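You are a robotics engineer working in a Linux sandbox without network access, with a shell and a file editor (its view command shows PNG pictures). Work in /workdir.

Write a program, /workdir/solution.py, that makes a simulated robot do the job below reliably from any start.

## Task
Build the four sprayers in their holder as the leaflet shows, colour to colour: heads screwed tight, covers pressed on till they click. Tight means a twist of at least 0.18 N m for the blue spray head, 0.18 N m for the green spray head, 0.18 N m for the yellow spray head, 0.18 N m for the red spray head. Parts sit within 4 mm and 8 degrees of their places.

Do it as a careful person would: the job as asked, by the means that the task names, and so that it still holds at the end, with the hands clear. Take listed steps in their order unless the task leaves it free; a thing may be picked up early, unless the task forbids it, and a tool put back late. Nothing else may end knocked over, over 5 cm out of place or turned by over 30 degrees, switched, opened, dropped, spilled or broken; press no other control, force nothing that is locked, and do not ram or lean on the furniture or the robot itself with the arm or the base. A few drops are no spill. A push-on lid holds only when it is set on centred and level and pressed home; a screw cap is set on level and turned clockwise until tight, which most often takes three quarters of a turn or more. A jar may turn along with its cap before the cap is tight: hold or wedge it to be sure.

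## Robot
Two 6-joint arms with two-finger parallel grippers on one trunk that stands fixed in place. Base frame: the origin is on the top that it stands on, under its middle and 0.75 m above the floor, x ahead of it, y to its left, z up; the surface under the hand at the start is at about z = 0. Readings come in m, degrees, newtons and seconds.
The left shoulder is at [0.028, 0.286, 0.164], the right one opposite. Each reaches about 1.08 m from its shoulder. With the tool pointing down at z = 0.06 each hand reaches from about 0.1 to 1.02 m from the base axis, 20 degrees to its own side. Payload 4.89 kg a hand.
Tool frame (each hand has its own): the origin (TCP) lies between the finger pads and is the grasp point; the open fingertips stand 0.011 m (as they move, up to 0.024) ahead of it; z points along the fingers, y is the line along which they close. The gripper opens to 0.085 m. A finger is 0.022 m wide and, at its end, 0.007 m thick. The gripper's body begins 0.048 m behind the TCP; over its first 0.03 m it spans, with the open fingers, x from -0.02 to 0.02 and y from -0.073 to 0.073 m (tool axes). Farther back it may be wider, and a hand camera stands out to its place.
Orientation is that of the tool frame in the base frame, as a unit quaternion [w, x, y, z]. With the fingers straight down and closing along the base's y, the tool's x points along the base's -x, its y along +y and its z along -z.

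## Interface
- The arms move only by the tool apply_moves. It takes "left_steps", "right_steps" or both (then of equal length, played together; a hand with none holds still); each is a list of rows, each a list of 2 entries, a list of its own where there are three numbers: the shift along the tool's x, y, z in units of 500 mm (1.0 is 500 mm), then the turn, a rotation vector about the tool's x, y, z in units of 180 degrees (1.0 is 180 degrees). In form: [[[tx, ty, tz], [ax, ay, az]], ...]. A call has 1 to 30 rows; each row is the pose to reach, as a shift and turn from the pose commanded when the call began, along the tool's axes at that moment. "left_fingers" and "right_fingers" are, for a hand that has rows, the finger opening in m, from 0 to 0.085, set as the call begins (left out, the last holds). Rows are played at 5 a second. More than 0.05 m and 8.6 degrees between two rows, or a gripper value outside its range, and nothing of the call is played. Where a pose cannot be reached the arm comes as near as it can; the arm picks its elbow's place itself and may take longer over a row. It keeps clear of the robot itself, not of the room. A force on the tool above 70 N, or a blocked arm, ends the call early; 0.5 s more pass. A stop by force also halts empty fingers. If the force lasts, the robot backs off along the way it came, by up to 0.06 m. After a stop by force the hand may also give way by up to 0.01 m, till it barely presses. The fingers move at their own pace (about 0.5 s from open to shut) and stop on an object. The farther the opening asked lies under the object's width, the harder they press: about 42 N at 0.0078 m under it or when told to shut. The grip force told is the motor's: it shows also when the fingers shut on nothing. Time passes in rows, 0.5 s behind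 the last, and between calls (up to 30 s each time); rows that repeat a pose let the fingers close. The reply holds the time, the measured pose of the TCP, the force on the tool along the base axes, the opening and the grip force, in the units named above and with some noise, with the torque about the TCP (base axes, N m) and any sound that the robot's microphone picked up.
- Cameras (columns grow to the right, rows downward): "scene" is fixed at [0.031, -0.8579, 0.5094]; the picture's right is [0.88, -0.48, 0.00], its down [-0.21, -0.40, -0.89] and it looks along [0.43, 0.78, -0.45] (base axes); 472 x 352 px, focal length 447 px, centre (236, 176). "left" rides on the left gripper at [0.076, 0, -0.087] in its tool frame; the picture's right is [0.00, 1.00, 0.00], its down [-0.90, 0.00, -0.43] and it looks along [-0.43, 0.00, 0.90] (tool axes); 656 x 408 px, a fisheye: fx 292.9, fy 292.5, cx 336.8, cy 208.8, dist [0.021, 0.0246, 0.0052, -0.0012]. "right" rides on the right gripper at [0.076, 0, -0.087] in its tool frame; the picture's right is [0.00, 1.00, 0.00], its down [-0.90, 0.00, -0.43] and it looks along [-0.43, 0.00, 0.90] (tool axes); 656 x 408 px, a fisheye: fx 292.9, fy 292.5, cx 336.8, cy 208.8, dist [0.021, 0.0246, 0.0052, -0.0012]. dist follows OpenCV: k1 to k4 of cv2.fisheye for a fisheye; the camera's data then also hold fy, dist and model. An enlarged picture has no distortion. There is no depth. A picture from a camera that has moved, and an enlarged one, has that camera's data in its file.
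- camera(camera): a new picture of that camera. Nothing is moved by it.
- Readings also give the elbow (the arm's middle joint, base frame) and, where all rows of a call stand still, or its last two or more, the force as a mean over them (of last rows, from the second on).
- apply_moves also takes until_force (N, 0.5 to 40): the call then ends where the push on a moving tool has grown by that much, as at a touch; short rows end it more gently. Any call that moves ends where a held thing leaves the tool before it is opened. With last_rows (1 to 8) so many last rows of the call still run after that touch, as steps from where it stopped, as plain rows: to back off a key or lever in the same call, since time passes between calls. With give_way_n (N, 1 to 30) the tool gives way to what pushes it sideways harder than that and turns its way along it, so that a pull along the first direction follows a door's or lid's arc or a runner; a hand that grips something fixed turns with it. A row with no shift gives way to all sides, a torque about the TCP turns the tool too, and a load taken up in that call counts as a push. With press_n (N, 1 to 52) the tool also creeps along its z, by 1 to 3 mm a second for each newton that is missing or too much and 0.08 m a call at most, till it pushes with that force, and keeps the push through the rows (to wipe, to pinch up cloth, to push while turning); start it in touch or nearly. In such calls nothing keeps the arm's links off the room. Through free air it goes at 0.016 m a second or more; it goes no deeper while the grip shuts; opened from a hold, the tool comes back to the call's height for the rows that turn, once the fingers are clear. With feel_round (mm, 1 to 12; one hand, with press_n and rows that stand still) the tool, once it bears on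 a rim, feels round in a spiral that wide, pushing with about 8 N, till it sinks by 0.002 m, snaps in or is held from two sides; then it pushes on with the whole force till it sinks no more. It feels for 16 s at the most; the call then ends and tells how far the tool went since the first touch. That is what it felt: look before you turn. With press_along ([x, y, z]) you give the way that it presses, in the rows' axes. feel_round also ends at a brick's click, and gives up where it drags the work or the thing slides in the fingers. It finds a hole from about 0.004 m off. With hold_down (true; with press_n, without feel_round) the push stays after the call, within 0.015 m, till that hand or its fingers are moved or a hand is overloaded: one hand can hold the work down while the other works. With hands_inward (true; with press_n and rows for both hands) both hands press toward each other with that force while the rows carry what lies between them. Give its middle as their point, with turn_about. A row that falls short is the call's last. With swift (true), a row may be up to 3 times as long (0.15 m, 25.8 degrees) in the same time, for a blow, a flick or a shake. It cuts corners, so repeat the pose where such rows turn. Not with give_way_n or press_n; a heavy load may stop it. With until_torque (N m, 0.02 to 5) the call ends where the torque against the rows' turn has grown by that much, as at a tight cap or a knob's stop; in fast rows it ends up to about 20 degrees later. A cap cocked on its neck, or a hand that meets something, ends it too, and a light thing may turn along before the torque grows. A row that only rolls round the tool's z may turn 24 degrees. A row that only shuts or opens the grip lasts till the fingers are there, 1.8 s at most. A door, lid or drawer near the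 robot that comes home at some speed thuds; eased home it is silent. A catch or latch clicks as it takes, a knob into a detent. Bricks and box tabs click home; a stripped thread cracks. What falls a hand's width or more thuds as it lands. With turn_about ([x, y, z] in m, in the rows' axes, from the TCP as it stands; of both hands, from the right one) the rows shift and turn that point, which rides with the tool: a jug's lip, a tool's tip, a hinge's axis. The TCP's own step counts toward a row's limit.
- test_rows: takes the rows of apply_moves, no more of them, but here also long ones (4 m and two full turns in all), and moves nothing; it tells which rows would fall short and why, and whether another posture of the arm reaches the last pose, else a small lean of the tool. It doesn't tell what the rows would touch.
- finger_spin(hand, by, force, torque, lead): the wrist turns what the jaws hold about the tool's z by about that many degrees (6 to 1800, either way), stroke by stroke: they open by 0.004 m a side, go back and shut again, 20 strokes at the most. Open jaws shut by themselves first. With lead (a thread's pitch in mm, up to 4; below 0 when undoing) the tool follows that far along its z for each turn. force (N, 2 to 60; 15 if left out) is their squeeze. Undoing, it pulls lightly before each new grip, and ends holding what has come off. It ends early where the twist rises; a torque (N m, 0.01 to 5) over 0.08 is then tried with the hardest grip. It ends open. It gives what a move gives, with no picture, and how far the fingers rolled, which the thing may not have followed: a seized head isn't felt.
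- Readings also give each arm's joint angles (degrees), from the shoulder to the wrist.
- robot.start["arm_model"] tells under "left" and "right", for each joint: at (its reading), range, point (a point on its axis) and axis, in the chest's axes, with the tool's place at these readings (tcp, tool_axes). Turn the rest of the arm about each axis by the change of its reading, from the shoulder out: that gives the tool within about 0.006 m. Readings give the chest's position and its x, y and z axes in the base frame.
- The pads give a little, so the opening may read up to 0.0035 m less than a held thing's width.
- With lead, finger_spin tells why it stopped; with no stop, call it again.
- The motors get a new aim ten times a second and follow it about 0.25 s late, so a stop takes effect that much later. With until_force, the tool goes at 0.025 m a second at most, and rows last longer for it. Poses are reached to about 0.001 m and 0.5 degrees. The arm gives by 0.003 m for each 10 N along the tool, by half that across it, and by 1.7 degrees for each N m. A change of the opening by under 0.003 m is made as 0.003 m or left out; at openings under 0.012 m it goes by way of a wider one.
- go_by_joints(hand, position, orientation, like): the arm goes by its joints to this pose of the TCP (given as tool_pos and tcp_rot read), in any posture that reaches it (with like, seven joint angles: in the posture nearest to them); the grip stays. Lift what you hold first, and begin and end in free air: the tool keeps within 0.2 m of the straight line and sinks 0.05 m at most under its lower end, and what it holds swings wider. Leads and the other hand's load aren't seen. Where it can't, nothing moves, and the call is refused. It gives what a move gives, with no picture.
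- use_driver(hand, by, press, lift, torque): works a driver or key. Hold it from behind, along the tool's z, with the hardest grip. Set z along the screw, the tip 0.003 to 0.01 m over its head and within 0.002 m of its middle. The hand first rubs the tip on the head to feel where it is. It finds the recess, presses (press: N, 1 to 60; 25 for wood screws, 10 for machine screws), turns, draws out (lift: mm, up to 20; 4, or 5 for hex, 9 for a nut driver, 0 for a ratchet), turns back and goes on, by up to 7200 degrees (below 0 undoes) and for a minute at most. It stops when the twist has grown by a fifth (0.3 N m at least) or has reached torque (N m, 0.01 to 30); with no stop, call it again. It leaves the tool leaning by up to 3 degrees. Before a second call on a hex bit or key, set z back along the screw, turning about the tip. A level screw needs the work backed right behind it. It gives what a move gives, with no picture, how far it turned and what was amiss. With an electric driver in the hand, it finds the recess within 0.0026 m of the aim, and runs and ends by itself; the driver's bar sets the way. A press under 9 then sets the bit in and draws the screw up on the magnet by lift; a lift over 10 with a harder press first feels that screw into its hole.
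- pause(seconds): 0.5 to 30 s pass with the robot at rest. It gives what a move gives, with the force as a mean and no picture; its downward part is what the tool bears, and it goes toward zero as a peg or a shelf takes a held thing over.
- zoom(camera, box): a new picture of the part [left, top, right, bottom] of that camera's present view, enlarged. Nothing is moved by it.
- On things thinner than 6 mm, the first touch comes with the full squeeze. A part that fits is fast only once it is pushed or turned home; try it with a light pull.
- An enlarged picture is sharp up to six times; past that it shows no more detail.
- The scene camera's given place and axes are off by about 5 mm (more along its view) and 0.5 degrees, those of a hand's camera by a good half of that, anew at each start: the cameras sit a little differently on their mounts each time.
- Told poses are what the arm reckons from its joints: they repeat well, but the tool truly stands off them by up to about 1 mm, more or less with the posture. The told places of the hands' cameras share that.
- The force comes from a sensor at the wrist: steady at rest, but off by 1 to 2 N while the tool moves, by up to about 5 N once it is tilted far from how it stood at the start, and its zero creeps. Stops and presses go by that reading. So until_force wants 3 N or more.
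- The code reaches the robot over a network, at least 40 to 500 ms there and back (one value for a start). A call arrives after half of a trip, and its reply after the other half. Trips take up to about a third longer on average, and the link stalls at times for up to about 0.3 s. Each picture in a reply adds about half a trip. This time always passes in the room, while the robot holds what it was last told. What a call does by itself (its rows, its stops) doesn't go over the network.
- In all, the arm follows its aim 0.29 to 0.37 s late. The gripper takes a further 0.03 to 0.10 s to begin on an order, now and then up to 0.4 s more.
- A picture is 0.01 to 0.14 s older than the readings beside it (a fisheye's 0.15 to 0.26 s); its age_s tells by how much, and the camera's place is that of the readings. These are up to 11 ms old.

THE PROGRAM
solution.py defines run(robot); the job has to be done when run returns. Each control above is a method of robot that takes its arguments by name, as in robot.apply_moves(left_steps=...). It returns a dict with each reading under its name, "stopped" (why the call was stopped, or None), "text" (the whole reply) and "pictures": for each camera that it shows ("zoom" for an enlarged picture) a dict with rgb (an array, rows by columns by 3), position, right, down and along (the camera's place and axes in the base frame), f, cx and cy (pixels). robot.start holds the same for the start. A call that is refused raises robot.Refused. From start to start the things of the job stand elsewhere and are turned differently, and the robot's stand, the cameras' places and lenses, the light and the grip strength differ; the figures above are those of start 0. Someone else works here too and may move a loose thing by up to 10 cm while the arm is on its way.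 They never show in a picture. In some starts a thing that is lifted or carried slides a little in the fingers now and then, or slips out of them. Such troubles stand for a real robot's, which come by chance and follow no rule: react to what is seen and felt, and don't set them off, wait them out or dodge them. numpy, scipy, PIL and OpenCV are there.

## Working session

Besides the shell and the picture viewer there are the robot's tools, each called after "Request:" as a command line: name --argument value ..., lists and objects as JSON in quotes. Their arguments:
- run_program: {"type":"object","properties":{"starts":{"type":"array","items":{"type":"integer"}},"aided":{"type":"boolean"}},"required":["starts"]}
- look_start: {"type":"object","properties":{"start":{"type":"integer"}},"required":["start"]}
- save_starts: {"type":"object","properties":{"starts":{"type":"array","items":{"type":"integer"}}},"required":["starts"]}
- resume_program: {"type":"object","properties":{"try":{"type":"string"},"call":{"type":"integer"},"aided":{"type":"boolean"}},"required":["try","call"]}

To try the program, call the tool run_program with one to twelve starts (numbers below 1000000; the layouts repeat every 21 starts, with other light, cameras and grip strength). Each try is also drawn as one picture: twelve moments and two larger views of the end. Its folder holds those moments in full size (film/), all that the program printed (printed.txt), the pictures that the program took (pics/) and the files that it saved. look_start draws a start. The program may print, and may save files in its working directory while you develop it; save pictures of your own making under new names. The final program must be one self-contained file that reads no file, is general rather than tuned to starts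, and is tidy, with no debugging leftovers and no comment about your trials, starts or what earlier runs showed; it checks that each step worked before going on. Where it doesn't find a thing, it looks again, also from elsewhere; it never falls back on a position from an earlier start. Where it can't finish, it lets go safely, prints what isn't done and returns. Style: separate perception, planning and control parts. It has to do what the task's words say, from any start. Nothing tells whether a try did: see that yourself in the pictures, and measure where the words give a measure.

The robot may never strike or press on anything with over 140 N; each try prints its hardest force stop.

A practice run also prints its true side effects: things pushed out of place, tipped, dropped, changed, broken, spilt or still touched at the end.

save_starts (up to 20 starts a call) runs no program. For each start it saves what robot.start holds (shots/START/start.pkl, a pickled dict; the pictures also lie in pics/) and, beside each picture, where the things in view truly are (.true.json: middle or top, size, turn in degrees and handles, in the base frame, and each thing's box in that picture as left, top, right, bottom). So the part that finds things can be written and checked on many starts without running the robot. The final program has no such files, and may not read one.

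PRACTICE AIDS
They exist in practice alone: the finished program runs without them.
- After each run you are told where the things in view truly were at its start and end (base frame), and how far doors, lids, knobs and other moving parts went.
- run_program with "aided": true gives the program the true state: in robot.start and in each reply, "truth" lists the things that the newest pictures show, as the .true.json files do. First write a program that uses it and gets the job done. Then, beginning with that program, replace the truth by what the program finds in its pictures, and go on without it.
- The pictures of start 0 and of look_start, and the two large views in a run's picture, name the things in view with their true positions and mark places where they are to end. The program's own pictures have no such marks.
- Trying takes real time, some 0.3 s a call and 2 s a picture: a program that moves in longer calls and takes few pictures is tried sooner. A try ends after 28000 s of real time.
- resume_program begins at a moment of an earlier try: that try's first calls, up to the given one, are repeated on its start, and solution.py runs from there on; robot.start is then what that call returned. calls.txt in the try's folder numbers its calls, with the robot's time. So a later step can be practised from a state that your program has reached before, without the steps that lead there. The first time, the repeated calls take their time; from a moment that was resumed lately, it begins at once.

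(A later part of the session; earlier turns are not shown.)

Request:
run_program --starts '[101,102,103,105,106,107,108,109,110,111]' --aided true

```text
start 101: the program ran to its end; ended at 1822 s after 531 calls; force stops 0; side effects: none; picture: runs/056_start101/film.png
truly, at the start (base frame, m): blue label bottle middle [0.454, -0.078, 0.073], turned 172.0 degrees; blue neck ring middle [0.266, -0.174, 0.006], turned 17.0 degrees; dip tube middle [0.267, -0.38, 0.083], turned -90.0 degrees; green label bottle middle [0.145, 0.106, 0.073], turned -58.0 degrees; green neck ring middle [0.475, -0.204, 0.006], turned -90.0 degrees; dip tube middle [0.336, -0.38, 0.083], turned -90.0 degrees; yellow label bottle middle [0.4, -0.471, 0.073], turned -166.0 degrees; yellow neck ring middle [0.231, -0.095, 0.006], turned -123.0 degrees; dip tube middle [0.403, -0.38, 0.083], turned -90.0 degrees; red label bottle middle [0.411, -0.233, 0.073], turned 86.0 degrees; red neck ring middle [0.261, -0.279, 0.006], turned -149.0 degrees; dip tube middle [0.472, -0.381, 0.083], turned -90.0 degrees; blue spray head middle [0.407, 0.401, 0.029], turned -160.0 degrees; blue pump cover middle [0.463, 0.098, 0.008], turned -177.0 degrees; green spray head middle [0.149, 0.25, 0.029], turned -78.0 degrees; green pump cover middle [0.307, 0.323, 0.008], turned 171.0 degrees
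truly, at the end (base frame, m): blue label bottle middle [0.136, 0.118, 0.073], turned 0.0 degrees; blue neck ring middle [0.266, -0.174, 0.006], turned 17.0 degrees; dip tube middle [0.267, -0.38, 0.083], turned -90.0 degrees; green label bottle middle [0.344, -0.016, 0.079], turned -90.0 degrees; green neck ring middle [0.476, -0.203, 0.006], turned -92.0 degrees; dip tube middle [0.336, -0.38, 0.083], turned -90.0 degrees; yellow label bottle middle [0.345, -0.124, 0.079], turned 90.0 degrees; yellow neck ring middle [0.231, -0.095, 0.006], turned -123.0 degrees; dip tube middle [0.403, -0.38, 0.083], turned -90.0 degrees; red label bottle middle [0.345, -0.235, 0.079], turned 90.0 degrees; red neck ring middle [0.261, -0.279, 0.006], turned -149.0 degrees; dip tube middle [0.472, -0.381, 0.083], turned -90.0 degrees; blue spray head middle [0.407, 0.401, 0.029], turned -160.0 degrees; blue pump cover middle [0.463, 0.098, 0.008], turned -177.0 degrees; green spray head middle [0.149, 0.25, 0.029], turned -78.0 degrees; green pump cover middle [0.307, 0.323, 0.008], turned 171.0 degrees
e way to the blue bottle is no longer free.
Setback: the way to the blue bottle is no longer free.
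Setback: the way to the blue bottle is no longer free.
Setback: the way to the blue bottle is no longer free.
Setback: the way to the blue bottle is no longer free.
Setback: the way to the blue bottle is no longer free.
Setback: the way to the blue bottle is no longer free.
Setback: the way to the blue bottle is no longer free.
Setback: the way to the blue bottle is no longer free.
Setback: the way to the blue bottle is no longer free.
Setback: the way to the blue bottle is no longer free.
Setback: the way to the blue bottle is no longer free.
Setback: the way to the blue bottle is no longer free.
Setback: the way to the blue bottle is no longer free.
Setback: the way to the blue bottle is no longer free.
Setback: the way to the blue bottle is no longer free.
Setback: the way to the blue bottle is no longer free.
Setback: the way to the blue bottle is no longer free.
Setback: the way to the blue bottle is no longer free.
Setback: the way to the blue bottle is no longer free.
Setback: the way to the blue bottle is no longer free.
Setback: the way to the blue bottle is no longer free.
Setback: the way to the blue bottle is no longer free.
Setback: the way to the blue bottle is no longer free.
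Setback: the way to the blue bottle is no longer free.
Setback: the way to the blue bottle is no longer free.
Setback: the way to the blue bottle is no longer free.
Setback: the way to the blue bottle is no longer free.
Setback: the way to the blue bottle is no longer free.
Setback: the way to the blue bottle is no longer free.
Setback: the way to the blue bottle is no longer free.
Setback: the way to the blue bottle is no longer free.
Setback: the way to the blue bottle is no longer free.
Setback: the way to the blue bottle is no longer free.
Setback: the way to the blue bottle is no longer free.
Setback: the way to the blue bottle is no longer free.
Setback: the way to the blue bottle is no longer free.
Setback: the way to the blue bottle is no longer free.
Setback: the way to the blue bottle is no longer free.
Setback: the way to the blue bottle is no longer free.
Not fitted: blue bottle, blue neck ring, green neck ring, yellow neck ring, red neck ring, blue dip tube, green dip tube, yellow dip tube, red dip tube, blue spray head, green spray head, yellow spray head, red spray head, blue pump cover, green pump cover, yellow pump cover, red pump cover.
calls 531 cpu 772

start 102: the program ran to its end; ended at 1349 s after 645 calls; force stops 0; side effects: none; picture: runs/056_start102/film.png
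truly, at the start (base frame, m): blue label bottle middle [0.418, -0.046, 0.073], turned 124.0 degrees; blue neck ring middle [0.268, 0.04, 0.006], turned -135.0 degrees; dip tube middle [0.267, -0.33, 0.083], turned -90.0 degrees; green label bottle middle [0.458, 0.11, 0.073], turned 53.0 degrees; green neck ring middle [0.165, -0.339, 0.006], turned 13.0 degrees; dip tube middle [0.336, -0.33, 0.083], turned -91.0 degrees; yellow label bottle middle [0.583, -0.37, 0.073], turned 162.0 degrees; yellow neck ring middle [0.198, -0.272, 0.006], turned -158.0 degrees; dip tube middle [0.403, -0.33, 0.083], turned -90.0 degrees; red label bottle middle [0.245, -0.151, 0.073], turned -99.0 degrees; red neck ring middle [0.151, -0.166, 0.006], turned 35.0 degrees; dip tube middle [0.472, -0.331, 0.083], turned -90.0 degrees; blue spray head middle [0.43, 0.2, 0.029], turned -157.0 degrees; blue pump cover middle [0.253, 0.104, 0.008], turned 5.0 degrees; green spray head middle [0.138, 0.045, 0.029], turned -99.0 degrees; green pump cover middle [0.283, 0.419, 0.008], turned 75.0 degrees
truly, at the end (base frame, m): blue label bottle middle [0.345, 0.145, 0.079], turned 88.0 degrees; blue neck ring middle [0.345, 0.145, 0.128], turned 157.0 degrees; dip tube middle [0.345, 0.145, 0.091], turned -51.0 degrees; green label bottle middle [0.345, 0.035, 0.079], turned 88.0 degrees; green neck ring middle [0.344, 0.035, 0.128], turned 49.0 degrees; dip tube middle [0.345, -0.185, 0.091], turned -98.0 degrees; yellow label bottle middle [0.345, -0.075, 0.079], turned -92.0 degrees; yellow neck ring middle [0.346, -0.076, 0.128], turned -129.0 degrees; dip tube middle [0.345, -0.074, 0.091], turned -44.0 degrees; red label bottle middle [0.345, -0.185, 0.079], turned -91.0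 degrees; red neck ring middle [0.346, -0.185, 0.128], turned 53.0 degrees; dip tube middle [0.345, 0.035, 0.091], turned -142.0 degrees; blue spray head middle [0.345, 0.134, 0.163], turned -88.0 degrees; blue pump cover middle [0.345, 0.141, 0.189], turned -88.0 degrees; green spray head middle [0.345, 0.024, 0.163], turned -88.0 degrees; green pump cover middle [0.345, 0.031, 0.189], turned 92.0 degrees
Setback: the green bottle was dropped.
Setback: the blue bottle was dropped.
Setback: the dip tube was dropped.
Setback: the blue spray head was dropped.
Setback: the green pump cover was dropped.
Setback: the blue pump cover was dropped.
All four sprayers are built.
calls 645 cpu 84

start 103: the program ran to its end; ended at 1571 s after 799 calls; force stops 0; side effects: none; picture: runs/056_start103/film.png
truly, at the start (base frame, m): blue label bottle middle [0.415, 0.03, 0.073], turned 116.0 degrees; blue neck ring middle [0.414, -0.087, 0.006], turned 120.0 degrees; dip tube middle [0.267, -0.18, 0.083], turned -90.0 degrees; green label bottle middle [0.433, 0.262, 0.073], turned -98.0 degrees; green neck ring middle [0.179, 0.16, 0.006], turned -57.0 degrees; dip tube middle [0.336, -0.18, 0.083], turned -90.0 degrees; yellow label bottle middle [0.548, -0.201, 0.073], turned 8.0 degrees; yellow neck ring middle [0.268, 0.098, 0.006], turned 17.0 degrees; dip tube middle [0.403, -0.18, 0.083], turned -90.0 degrees; red label bottle middle [0.418, 0.18, 0.073], turned -31.0 degrees; red neck ring middle [0.319, -0.304, 0.006], turned 111.0 degrees; dip tube middle [0.472, -0.181, 0.083], turned -90.0 degrees; blue spray head middle [0.337, 0.517, 0.031], turned -120.0 degrees; blue pump cover middle [0.168, 0.564, 0.008], turned 151.0 degrees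; green spray head middle [0.232, 0.339, 0.029], turned -85.0 degrees; green pump cover middle [0.22, -0.028, 0.008], turned 59.0 degrees
truly, at the end (base frame, m): blue label bottle middle [0.345, 0.295, 0.079], turned 88.0 degrees; blue neck ring middle [0.347, 0.295, 0.128], turned -164.0 degrees; dip tube middle [0.345, 0.295, 0.091], turned 39.0 degrees; green label bottle middle [0.345, 0.185, 0.079], turned -92.0 degrees; green neck ring middle [0.346, 0.184, 0.128], turned -68.0 degrees; yellow label bottle middle [0.345, 0.075, 0.079], turned 89.0 degrees; yellow neck ring middle [0.345, 0.076, 0.128], turned -45.0 degrees; red label bottle middle [0.345, -0.035, 0.079], turned -91.0 degrees; red neck ring middle [0.345, -0.034, 0.128], turned 129.0 degrees; blue spray head middle [0.345, 0.284, 0.163], turned -91.0 degrees; blue pump cover middle [0.345, 0.291, 0.189], turned 89.0 degrees; green spray head middle [0.345, 0.174, 0.163], turned -87.0 degrees; green pump cover middle [0.345, 0.181, 0.189], turned 92.0 degrees; yellow spray head middle [0.345, 0.064, 0.163], turned -89.0 degrees; yellow pump cover middle [0.345, 0.071, 0.189], turned -89.0 degrees; red spray head middle [0.345, -0.046, 0.163], turned -88.0 degrees
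Setback: the blue bottle was dropped.
Setback: the dip tube was dropped.
Setback: the dip tube was dropped.
Setback: the yellow spray head was dropped.
Setback: the green spray head was dropped.
Setback: the red pump cover does not show where it was seen.
Setback: the red pump cover was dropped.
All four sprayers are built.
calls 799 cpu 117

start 105: the program ran to its end; ended at 1442 s after 689 calls; force stops 0; side effects: none; picture: runs/056_start105/film.png
truly, at the start (base frame, m): blue label bottle middle [0.416, -0.16, 0.073], turned 168.0 degrees; blue neck ring middle [0.162, -0.133, 0.006], turned -53.0 degrees; dip tube middle [0.267, -0.38, 0.083], turned -90.0 degrees; green label bottle middle [0.431, 0.121, 0.073], turned 152.0 degrees; green neck ring middle [0.426, -0.293, 0.006], turned -85.0 degrees; dip tube middle [0.336, -0.38, 0.083], turned -90.0 degrees; yellow label bottle middle [0.281, -0.469, 0.073], turned 93.0 degrees; yellow neck ring middle [0.259, -0.099, 0.006], turned 171.0 degrees; dip tube middle [0.403, -0.38, 0.083], turned -90.0 degrees; red label bottle middle [0.419, -0.006, 0.073], turned 142.0 degrees; red neck ring middle [0.272, -0.209, 0.006], turned -50.0 degrees; dip tube middle [0.472, -0.381, 0.083], turned -90.0 degrees; blue spray head middle [0.358, 0.218, 0.037], turned 124.0 degrees; blue pump cover middle [0.637, 0.198, 0.008], turned 100.0 degrees; green spray head middle [0.135, 0.116, 0.029], turned -92.0 degrees; green pump cover middle [0.217, 0.287, 0.008], turned 97.0 degrees
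truly, at the end (base frame, m): blue label bottle middle [0.345, 0.095, 0.079], turned -92.0 degrees; blue neck ring middle [0.346, 0.096, 0.128], turned -18.0 degrees; dip tube middle [0.345, -0.014, 0.091], turned -70.0 degrees; green label bottle middle [0.345, -0.015, 0.079], turned 88.0 degrees; green neck ring middle [0.345, -0.015, 0.128], turned -23.0 degrees; dip tube middle [0.345, -0.235, 0.091], turned -68.0 degrees; yellow label bottle middle [0.345, -0.125, 0.079], turned -92.0 degrees; yellow neck ring middle [0.346, -0.124, 0.128], turned -134.0 degrees; dip tube middle [0.345, -0.124, 0.091], turned -50.0 degrees; red label bottle middle [0.345, -0.235, 0.079], turned 88.0 degrees; red neck ring middle [0.347, -0.235, 0.128], turned 16.0 degrees; dip tube middle [0.346, 0.095, 0.091], turned -38.0 degrees; blue spray head middle [0.345, 0.084, 0.163], turned -90.0 degrees; blue pump cover middle [0.345, 0.091, 0.189], turned 90.0 degrees; green spray head middle [0.346, -0.026, 0.163], turned -88.0 degrees; green pump cover middle [0.345, -0.019, 0.189], turned 92.0 degrees
Setback: the blue bottle was dropped.
Setback: the green spray head was dropped.
Setback: the red pump cover was dropped.
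Setback: the yellow pump cover was dropped.
All four sprayers are built.
calls 689 cpu 83

start 106: the program ran to its end; ended at 1379 s after 662 calls; force stops 0; side effects: none; picture: runs/056_start106/film.png
truly, at the start (base frame, m): blue label bottle middle [0.257, -0.196, 0.073], turned 106.0 degrees; blue neck ring middle [0.138, -0.304, 0.006], turned -88.0 degrees; dip tube middle [0.267, -0.38, 0.083], turned -90.0 degrees; green label bottle middle [0.543, 0.186, 0.073], turned 7.0 degrees; green neck ring middle [0.139, -0.207, 0.006], turned 33.0 degrees; dip tube middle [0.336, -0.38, 0.083], turned -90.0 degrees; yellow label bottle middle [0.578, -0.348, 0.073], turned -163.0 degrees; yellow neck ring middle [0.193, -0.116, 0.006], turned -68.0 degrees; dip tube middle [0.403, -0.38, 0.083], turned -90.0 degrees; red label bottle middle [0.422, 0.126, 0.073], turned -9.0 degrees; red neck ring middle [0.333, -0.48, 0.006], turned 133.0 degrees; dip tube middle [0.472, -0.381, 0.083], turned -90.0 degrees; blue spray head middle [0.262, 0.154, 0.029], turned 130.0 degrees; blue pump cover middle [0.271, 0.054, 0.008], turned -15.0 degrees; green spray head middle [0.324, 0.357, 0.029], turned 2.0 degrees; green pump cover middle [0.107, -0.079, 0.008], turned 30.0 degrees
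truly, at the end (base frame, m): blue label bottle middle [0.345, 0.095, 0.079], turned 88.0 degrees; blue neck ring middle [0.346, 0.096, 0.128], turned -45.0 degrees; dip tube middle [0.344, 0.095, 0.091], turned -54.0 degrees; green label bottle middle [0.345, -0.015, 0.079], turned -92.0 degrees; green neck ring middle [0.346, -0.014, 0.128], turned 38.0 degrees; dip tube middle [0.345, -0.125, 0.091], turned 32.0 degrees; yellow label bottle middle [0.345, -0.125, 0.079], turned -92.0 degrees; yellow neck ring middle [0.345, -0.127, 0.128], turned -62.0 degrees; dip tube middle [0.345, -0.235, 0.091], turned -65.0 degrees; red label bottle middle [0.345, -0.235, 0.079], turned -92.0 degrees; red neck ring middle [0.347, -0.235, 0.128], turned -165.0 degrees; dip tube middle [0.345, -0.015, 0.091], turned -49.0 degrees; blue spray head middle [0.345, 0.084, 0.163], turned -92.0 degrees; blue pump cover middle [0.345, 0.091, 0.189], turned -93.0 degrees; green spray head middle [0.345, -0.026, 0.163], turned -91.0 degrees; green pump cover middle [0.345, -0.019, 0.189], turned 90.0 degrees
Setback: the yellow bottle was dropped.
Setback: the green neck ring was dropped.
Setback: the dip tube was dropped.
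Setback: the blue spray head was dropped.
Setback: the blue pump cover was dropped.
Setback: the blue pump cover lies the other way round.
All four sprayers are built.
calls 662 cpu 71

start 107: the program ran to its end; ended at 1662 s after 846 calls; force stops 0; side effects: none; picture: runs/056_start107/film.png
truly, at the start (base frame, m): blue label bottle middle [0.467, 0.067, 0.073], turned -110.0 degrees; blue neck ring middle [0.427, -0.137, 0.006], turned -144.0 degrees; dip tube middle [0.267, -0.38, 0.083], turned -90.0 degrees; green label bottle middle [0.27, -0.041, 0.073], turned 69.0 degrees; green neck ring middle [0.277, -0.312, 0.006], turned 29.0 degrees; dip tube middle [0.336, -0.38, 0.083], turned -90.0 degrees; yellow label bottle middle [0.314, -0.443, 0.073], turned -56.0 degrees; yellow neck ring middle [0.066, -0.223, 0.006], turned -32.0 degrees; dip tube middle [0.403, -0.38, 0.083], turned -90.0 degrees; red label bottle middle [0.428, -0.042, 0.073], turned 63.0 degrees; red neck ring middle [0.441, -0.264, 0.006], turned 162.0 degrees; dip tube middle [0.472, -0.381, 0.083], turned -90.0 degrees; blue spray head middle [0.375, 0.363, 0.029], turned 149.0 degrees; blue pump cover middle [0.188, 0.124, 0.008], turned -169.0 degrees; green spray head middle [0.222, 0.254, 0.029], turned -80.0 degrees; green pump cover middle [0.075, 0.153, 0.008], turned -46.0 degrees
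truly, at the end (base frame, m): blue label bottle middle [0.345, 0.095, 0.079], turned -92.0 degrees; blue neck ring middle [0.346, 0.096, 0.128], turned -92.0 degrees; green label bottle middle [0.345, -0.015, 0.079], turned 88.0 degrees; green neck ring middle [0.345, -0.015, 0.128], turned 85.0 degrees; dip tube middle [0.345, -0.235, 0.091], turned 140.0 degrees; yellow label bottle middle [0.345, -0.125, 0.079], turned 88.0 degrees; yellow neck ring middle [0.345, -0.125, 0.128], turned -15.0 degrees; red label bottle middle [0.345, -0.235, 0.079], turned 88.0 degrees; red neck ring middle [0.346, -0.235, 0.128], turned -155.0 degrees; blue spray head middle [0.345, 0.084, 0.163], turned -89.0 degrees; green spray head middle [0.345, -0.026, 0.163], turned -92.0 degrees; green pump cover middle [0.345, -0.019, 0.189], turned -92.0 degrees; yellow spray head middle [0.345, -0.136, 0.163], turned -91.0 degrees; yellow pump cover middle [0.345, -0.129, 0.189], turned 89.0 degrees; red spray head middle [0.345, -0.246, 0.163], turned -89.0 degrees; red pump cover middle [0.345, -0.239, 0.189], turned -90.0 degrees
Setback: the yellow bottle was dropped.
Setback: the green bottle was dropped.
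Setback: the blue bottle was dropped.
Setback: the red neck ring was dropped.
Setback: the yellow neck ring was dropped.
Setback: the dip tube was dropped.
Setback: the dip tube was dropped.
Setback: the dip tube does not show where it was seen.
Setback: the dip tube does not show where it was seen.
Setback: the yellow spray head was dropped.
Setback: the yellow pump cover was dropped.
Setback: the green pump cover was dropped.
Setback: the red pump cover was dropped.
All four sprayers are built.
calls 846 cpu 123

start 108: the program ran to its end; ended at 2102 s after 912 calls; force stops 1, the hardest at 76 N; side effects: sp head green on the floor; picture: runs/056_start108/film.png
truly, at the start (base frame, m): blue label bottle middle [0.381, -0.113, 0.073], turned -48.0 degrees; blue neck ring middle [0.416, -0.209, 0.006], turned -113.0 degrees; dip tube middle [0.217, -0.33, 0.083], turned -90.0 degrees; green label bottle middle [0.37, 0.434, 0.073], turned -71.0 degrees; green neck ring middle [0.51, -0.395, 0.006], turned 166.0 degrees; dip tube middle [0.286, -0.33, 0.083], turned -90.0 degrees; yellow label bottle middle [0.335, -0.273, 0.073], turned -11.0 degrees; yellow neck ring middle [0.224, -0.049, 0.006], turned 18.0 degrees; dip tube middle [0.353, -0.33, 0.083], turned -90.0 degrees; red label bottle middle [0.399, 0.084, 0.073], turned -81.0 degrees; red neck ring middle [0.43, -0.389, 0.006], turned 68.0 degrees; dip tube middle [0.422, -0.33, 0.083], turned -90.0 degrees; blue spray head middle [0.247, 0.287, 0.037], turned -73.0 degrees; blue pump cover middle [0.402, 0.184, 0.008], turned 131.0 degrees; green spray head middle [0.112, 0.283, 0.029], turned -178.0 degrees; green pump cover middle [-0.001, 0.1, 0.008], turned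 -151.0 degrees
truly, at the end (base frame, m): blue label bottle middle [0.295, 0.145, 0.079], turned -92.0 degrees; blue neck ring middle [0.295, 0.145, 0.128], turned -99.0 degrees; dip tube middle [0.295, 0.035, 0.091], turned -69.0 degrees; green label bottle middle [0.295, 0.036, 0.079], turned -90.0 degrees; green neck ring middle [0.295, 0.035, 0.128], turned -130.0 degrees; dip tube middle [0.295, -0.074, 0.091], turned -84.0 degrees; yellow label bottle middle [0.295, -0.075, 0.079], turned -92.0 degrees; yellow neck ring middle [0.296, -0.074, 0.128], turned 146.0 degrees; dip tube middle [0.295, 0.145, 0.091], turned 156.0 degrees; red label bottle middle [0.295, -0.185, 0.079], turned -92.0 degrees; red neck ring middle [0.295, -0.184, 0.128], turned 105.0 degrees; dip tube middle [0.296, -0.185, 0.091], turned -69.0 degrees; blue spray head middle [0.295, 0.134, 0.163], turned -88.0 degrees; blue pump cover middle [0.295, 0.141, 0.189], turned 91.0 degrees; green spray head middle [0.271, -0.783, -0.735], turned 36.0 degrees; green pump cover middle [-0.001, 0.1, 0.008], turned -151.0 degrees
Setback: the red bottle was dropped.
Setback: the left arm fell short.
Setback: the yellow bottle is not held as it was taken.
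Setback: the way to the yellow bottle is no longer free.
Setback: the way to the yellow bottle is no longer free.
Setback: the left arm was stopped: stopped in row 9 (left hand): the force on the tool passed its limit at 76 N (the readings are from after the stop); the commanded pose is now the measured one.
Setback: the yellow bottle has slipped.
While clearing the left hand: the yellow bottle has slipped.
Setback: the yellow bottle does not show where it was seen.
Setback: the yellow neck ring was dropped.
Setback: the green neck ring was dropped.
Setback: the dip tube was dropped.
Setback: the red spray head was dropped.
Setback: the green spray head was dropped.
Leaving the green sprayer: its spray head is nowhere to be seen.
Setback: the red pump cover was dropped.
Not fitted: green spray head, green pump cover.
calls 912 cpu 412

start 109: the program ran to its end; ended at 1396 s after 726 calls; force stops 0; side effects: none; picture: runs/056_start109/film.png
truly, at the start (base frame, m): blue label bottle middle [0.446, -0.218, 0.073], turned -88.0 degrees; blue neck ring middle [0.099, 0.035, 0.006], turned 131.0 degrees; dip tube middle [0.267, -0.33, 0.083], turned -90.0 degrees; green label bottle middle [0.46, -0.068, 0.073], turned 92.0 degrees; green neck ring middle [0.165, -0.29, 0.006], turned -61.0 degrees; dip tube middle [0.337, -0.331, 0.083], turned -91.0 degrees; yellow label bottle middle [0.352, -0.429, 0.073], turned 77.0 degrees; yellow neck ring middle [0.162, -0.222, 0.006], turned 91.0 degrees; dip tube middle [0.403, -0.33, 0.083], turned -90.0 degrees; red label bottle middle [0.566, -0.299, 0.073], turned 161.0 degrees; red neck ring middle [0.235, -0.061, 0.006], turned -123.0 degrees; dip tube middle [0.472, -0.331, 0.083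], turned -90.0 degrees; blue spray head middle [0.531, 0.401, 0.029], turned 12.0 degrees; blue pump cover middle [0.252, 0.051, 0.008], turned 33.0 degrees; green spray head middle [0.185, 0.282, 0.015], turned 99.0 degrees; green pump cover middle [0.435, 0.052, 0.008], turned 88.0 degrees
truly, at the end (base frame, m): blue label bottle middle [0.345, 0.145, 0.079], turned -92.0 degrees; blue neck ring middle [0.346, 0.145, 0.128], turned 49.0 degrees; dip tube middle [0.345, 0.145, 0.091], turned -56.0 degrees; green label bottle middle [0.345, 0.035, 0.079], turned 88.0 degrees; green neck ring middle [0.345, 0.035, 0.128], turned -64.0 degrees; dip tube middle [0.345, -0.185, 0.091], turned -82.0 degrees; yellow label bottle middle [0.345, -0.075, 0.079], turned 88.0 degrees; yellow neck ring middle [0.346, -0.075, 0.128], turned 109.0 degrees; dip tube middle [0.345, -0.076, 0.091], turned -56.0 degrees; red label bottle middle [0.345, -0.185, 0.079], turned -92.0 degrees; red neck ring middle [0.346, -0.186, 0.128], turned -94.0 degrees; dip tube middle [0.344, 0.035, 0.091], turned 126.0 degrees; blue spray head middle [0.345, 0.134, 0.163], turned -89.0 degrees; blue pump cover middle [0.345, 0.141, 0.189], turned 91.0 degrees; green spray head middle [0.346, 0.024, 0.163], turned -88.0 degrees; green pump cover middle [0.345, 0.031, 0.189], turned 92.0 degrees
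Setback: the red neck ring was dropped.
Setback: the yellow neck ring was dropped.
Setback: the blue neck ring has slipped.
Setback: the dip tube was dropped.
Setback: the blue spray head was dropped.
Setback: the red pump cover was dropped.
Setback: the yellow pump cover was dropped.
Setback: the green pump cover was dropped.
All four sprayers are built.
calls 726 cpu 87

start 110: the program ran to its end; ended at 1399 s after 666 calls; force stops 0; side effects: none; picture: runs/056_start110/film.png
truly, at the start (base frame, m): blue label bottle middle [0.418, -0.119, 0.073], turned -21.0 degrees; blue neck ring middle [0.211, -0.49, 0.006], turned -93.0 degrees; dip tube middle [0.267, -0.38, 0.083], turned -90.0 degrees; green label bottle middle [0.451, 0.152, 0.073], turned -67.0 degrees; green neck ring middle [0.257, -0.268, 0.006], turned -153.0 degrees; dip tube middle [0.336, -0.38, 0.083], turned -90.0 degrees; yellow label bottle middle [0.438, -0.254, 0.073], turned -163.0 degrees; yellow neck ring middle [0.255, -0.18, 0.006], turned -37.0 degrees; dip tube middle [0.403, -0.38, 0.083], turned -90.0 degrees; red label bottle middle [0.425, -0.001, 0.073], turned 69.0 degrees; red neck ring middle [0.162, -0.28, 0.006], turned 7.0 degrees; dip tube middle [0.472, -0.38, 0.083], turned -90.0 degrees; blue spray head middle [0.565, 0.218, 0.029], turned 35.0 degrees; blue pump cover middle [0.146, -0.105, 0.008], turned -175.0 degrees; green spray head middle [0.156, 0.034, 0.029], turned -37.0 degrees; green pump cover middle [0.039, 0.107, 0.008], turned -68.0 degrees
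truly, at the end (base frame, m): blue label bottle middle [0.345, 0.095, 0.079], turned 89.0 degrees; blue neck ring middle [0.346, 0.095, 0.128], turned -46.0 degrees; green label bottle middle [0.345, -0.015, 0.079], turned -92.0 degrees; green neck ring middle [0.345, -0.014, 0.128], turned -120.0 degrees; dip tube middle [0.345, -0.125, 0.091], turned -51.0 degrees; yellow label bottle middle [0.345, -0.125, 0.079], turned -92.0 degrees; yellow neck ring middle [0.345, -0.124, 0.128], turned 0.0 degrees; dip tube middle [0.345, -0.235, 0.091], turned -67.0 degrees; red label bottle middle [0.345, -0.235, 0.079], turned 88.0 degrees; red neck ring middle [0.345, -0.234, 0.128], turned 21.0 degrees; dip tube middle [0.346, -0.015, 0.091], turned -38.0 degrees; blue spray head middle [0.345, 0.084, 0.163], turned -89.0 degrees; blue pump cover middle [0.345, 0.091, 0.189], turned -89.0 degrees; green spray head middle [0.345, -0.026, 0.163], turned -91.0 degrees; green pump cover middle [0.345, -0.019, 0.189], turned -91.0 degrees; yellow spray head middle [0.345, -0.136, 0.163], turned -90.0 degrees
Setback: the green bottle was dropped.
Setback: the blue bottle was dropped.
Setback: the red neck ring was dropped.
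Setback: the green spray head was dropped.
All four sprayers are built.
calls 666 cpu 79

start 111: the program ran to its end; ended at 1623 s after 827 calls; force stops 0; side effects: none; picture: runs/056_start111/film.png
truly, at the start (base frame, m): blue label bottle middle [0.443, -0.11, 0.073], turned -90.0 degrees; blue neck ring middle [0.229, -0.126, 0.006], turned 164.0 degrees; dip tube middle [0.267, -0.38, 0.083], turned -90.0 degrees; green label bottle middle [0.553, 0.198, 0.073], turned -87.0 degrees; green neck ring middle [0.532, -0.337, 0.006], turned 144.0 degrees; dip tube middle [0.336, -0.38, 0.083], turned -90.0 degrees; yellow label bottle middle [0.467, -0.223, 0.073], turned -117.0 degrees; yellow neck ring middle [0.169, -0.22, 0.006], turned -75.0 degrees; dip tube middle [0.403, -0.38, 0.083], turned -90.0 degrees; red label bottle middle [0.455, 0.019, 0.073], turned -108.0 degrees; red neck ring middle [0.194, -0.376, 0.006], turned -71.0 degrees; dip tube middle [0.472, -0.38, 0.083], turned -90.0 degrees; blue spray head middle [0.051, 0.097, 0.029], turned 138.0 degrees; blue pump cover middle [0.434, 0.339, 0.008], turned 143.0 degrees; green spray head middle [0.384, 0.232, 0.037], turned 109.0 degrees; green pump cover middle [0.329, 0.354, 0.008], turned 16.0 degrees
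truly, at the end (base frame, m): blue label bottle middle [0.345, 0.095, 0.079], turned -92.0 degrees; blue neck ring middle [0.345, 0.096, 0.128], turned 106.0 degrees; dip tube middle [0.345, 0.095, 0.091], turned -125.0 degrees; green label bottle middle [0.345, -0.015, 0.079], turned -92.0 degrees; green neck ring middle [0.346, -0.015, 0.128], turned 117.0 degrees; dip tube middle [0.344, -0.235, 0.091], turned -63.0 degrees; yellow label bottle middle [0.345, -0.125, 0.079], turned -92.0 degrees; yellow neck ring middle [0.344, -0.124, 0.128], turned -24.0 degrees; dip tube middle [0.346, -0.125, 0.091], turned -56.0 degrees; red label bottle middle [0.345, -0.235, 0.079], turned -92.0 degrees; red neck ring middle [0.345, -0.235, 0.128], turned -29.0 degrees; dip tube middle [0.345, -0.015, 0.091], turned 6.0 degrees; blue spray head middle [0.345, 0.084, 0.163], turned -91.0 degrees; blue pump cover middle [0.345, 0.091, 0.189], turned 88.0 degrees; green spray head middle [0.345, -0.026, 0.163], turned -90.0 degrees; green pump cover middle [0.345, -0.019, 0.189], turned -90.0 degrees
Setback: the yellow neck ring was dropped.
Setback: the green neck ring does not show where it was seen.
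Setback: the green neck ring was dropped.
Setback: the blue neck ring was dropped.
Setback: the dip tube was dropped.
Setback: the dip tube was dropped.
Setback: the dip tube does not show where it was seen.
Setback: the dip tube does not show where it was seen.
Setback: the yellow spray head was dropped.
Setback: the blue spray head was dropped.
Setback: the yellow pump cover was dropped.
All four sprayers are built.
calls 827 cpu 131
```

```bash
cd /workdir; n=$(grep -n "no longer free" runs/056_start101/log.txt | head -1 | cut -d: -f1); sed -n "$((n-38)),$((n+14))p" runs/056_start101/log.txt | grep -v "zoom\|detect" | cut -c1-160
```

```text
== advance bottle ['blue'] after call 246 cpu 229
-- pick blue bottle [140 120 73] right cost 7.6 slant 30 w 27 open 47 release 47 to [345.0 94.9 6.2]
!! TROUBLE the right arm finds no free way
  #247 t691 l 1  [128.5 118.4 154.1] yaw -0.0 F [-3.1 -0.1 1.7] Tz 0.09 w 63.9 0 q 92   
== advance bottle ['blue'] after call 247 cpu 236
-- pick blue bottle [140 120 73] right cost 4.9 slant 60 w 44 open 64 release 64 to [140.0 120.0 0.0]
!! TROUBLE the right arm finds no free way
  #248 t699 l 1  [128.5 118.4 154.1] yaw -0.0 F [-3.2 0.1 1.6] Tz 0.06 w 63.9 0 q 92   
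== advance bottle ['blue'] after call 248 cpu 243
-- pick blue bottle [140 120 73] right cost 8.3 slant 30 w 27 open 47 release 47 to [345.0 94.9 6.2]
!! TROUBLE the right arm finds no free way
  #249 t707 l 1  [128.5 118.4 154.1] yaw -0.0 F [-2.9 0.2 1.6] Tz 0.07 w 63.9 0 q 92   
== advance bottle ['blue'] after call 249 cpu 251
-- pick blue bottle [140 120 73] right cost 8.4 slant 30 w 27 open 47 release 47 to [345.0 94.9 6.2]
!! TROUBLE the right arm finds no free way
  #250 t716 l 1  [128.5 118.4 154.1] yaw -0.0 F [-2.9 0.1 1.4] Tz 0.07 w 63.9 0 q 92   
== advance bottle ['blue'] after call 250 cpu 258
-- pick blue bottle [140 120 73] left cost 5.4 slant 30 w 27 open 47 release 47 to [540.0 380.0 0.0]
!! TROUBLE the left arm finds no free way
  #251 t718 l 1  [128.5 118.4 154.1] yaw -0.0 F [-3.2 0.1 1.6] Tz 0.07 w 63.9 0 q 92   
== advance bottle ['blue'] after call 251 cpu 260
-- pick blue bottle [140 120 73] left cost 5.4 slant 60 w 56 open 76 release 76 to [280.0 440.0 0.0]
!! TROUBLE the left arm finds no free way
  #252 t721 l 1  [128.5 118.4 154.1] yaw -0.0 F [-3.1 0.1 1.5] Tz 0.07 w 63.9 0 q 92   
== advance bottle ['blue'] after call 252 cpu 262
-- pick blue bottle [140 120 73] left cost 8.7 slant 40 w 27 open 47 release 47 to [345.0 94.9 6.2]
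!! TROUBLE the left arm finds no free way
  #253 t723 l 1  [128.5 118.4 154.1] yaw -0.0 F [-3.0 0.2 1.5] Tz 0.05 w 63.9 0 q 92   
== advance bottle ['blue'] after call 253 cpu 263
-- pick blue bottle [140 120 73] right cost 5.7 slant 40 w 56 open 76 release 76 to [420.0 -500.0 0.0]
!! TROUBLE the right arm finds no free way
  #254 t732 l 1  [128.5 118.4 154.1] yaw -0.0 F [-3.0 0.0 1.4] Tz 0.07 w 63.9 0 q 92   
== advance bottle ['blue'] after call 254 cpu 271
-- pick blue bottle [140 120 73] right cost 5.8 slant 60 w 44 open 64 release 64 to [280.0 440.0 0.0]
  #255 t744 r 23 fingers=0.064 [205.3 105.6 237.8] yaw 170.0 F [1.5 -0.8 1.3] Tz -0.02 w 64.4 0 q -136   
  #256 t746 r 3 fingers=0.064 [150.9 119.4 200.9] yaw -179.9 F [1.5 -1.4 0.8] Tz -0.13 w 64.4 0 q -150   
     fit blue bottle 91/103 moved [-4.1 -1.7 0.0] [0.0 -0.0 -0.5] ERR [-0.1 0.3 0.0] yaw -0.5 tilt 0.0/0
!! TROUBLE the way to the blue bottle is no longer free
  #258 t747 r 2  [150.9 119.9 248.8] yaw 179.9 F [1.6 -0.6 0.3] Tz -0.04 w 64.4 0 q -150   
  #259 t748 l 1  [128.4 118.4 154.1] yaw -0.0 F [-3.3 0.1 1.5] Tz 0.07 w 63.9 0 q 92   
== advance bottle ['blue'] after call 259 cpu 278
-- pick blue bottle [136 118 73] right cost 6.0 slant 60 w 44 open 64 release 64 to [280.0 440.0 0.0]
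  #260 t756 r 17  [258.3 -285.4 583.8] yaw 89.8 F [0.7 -0.3 0.4] Tz 0.00 w 64.4 0 q -90   
  #261 t765 r 18 fingers=0.064 [151.9 118.1 201.7] yaw 179.8 F [1.0 -0.6 0.8] Tz -0.04 w 64.4 0 q -151   
     fit blue bottle 92/101 moved [-0.1 0.2 0.0] [0.0 -0.0 -0.4] ERR [-0.2 0.5 0.0] yaw -0.9 tilt 0.0/0
!! TROUBLE the way to the blue bottle is no longer free
  #263 t766 r 2  [152.3 117.9 249.1] yaw 179.7 F [1.2 -0.8 0.5] Tz -0.07 w 64.4 0 q -151   
  #264 t767 l 1  [128.4 118.4 154.1] yaw -0.0 F [-3.1 0.1 1.6] Tz 0.07 w 63.9 0 q 92   
== advance bottle ['blue'] after call 264 cpu 287
-- pick blue bottle [136 119 73] right cost 6.0 slant 60 w 44 open 64 release 64 to [280.0 440.0 0.0]
  #265 t775 r 17  [256.7 -285.1 584.8] yaw 90.0 F [0.2 -0.2 0.1] Tz -0.02 w 64.4 0 q -90   
```

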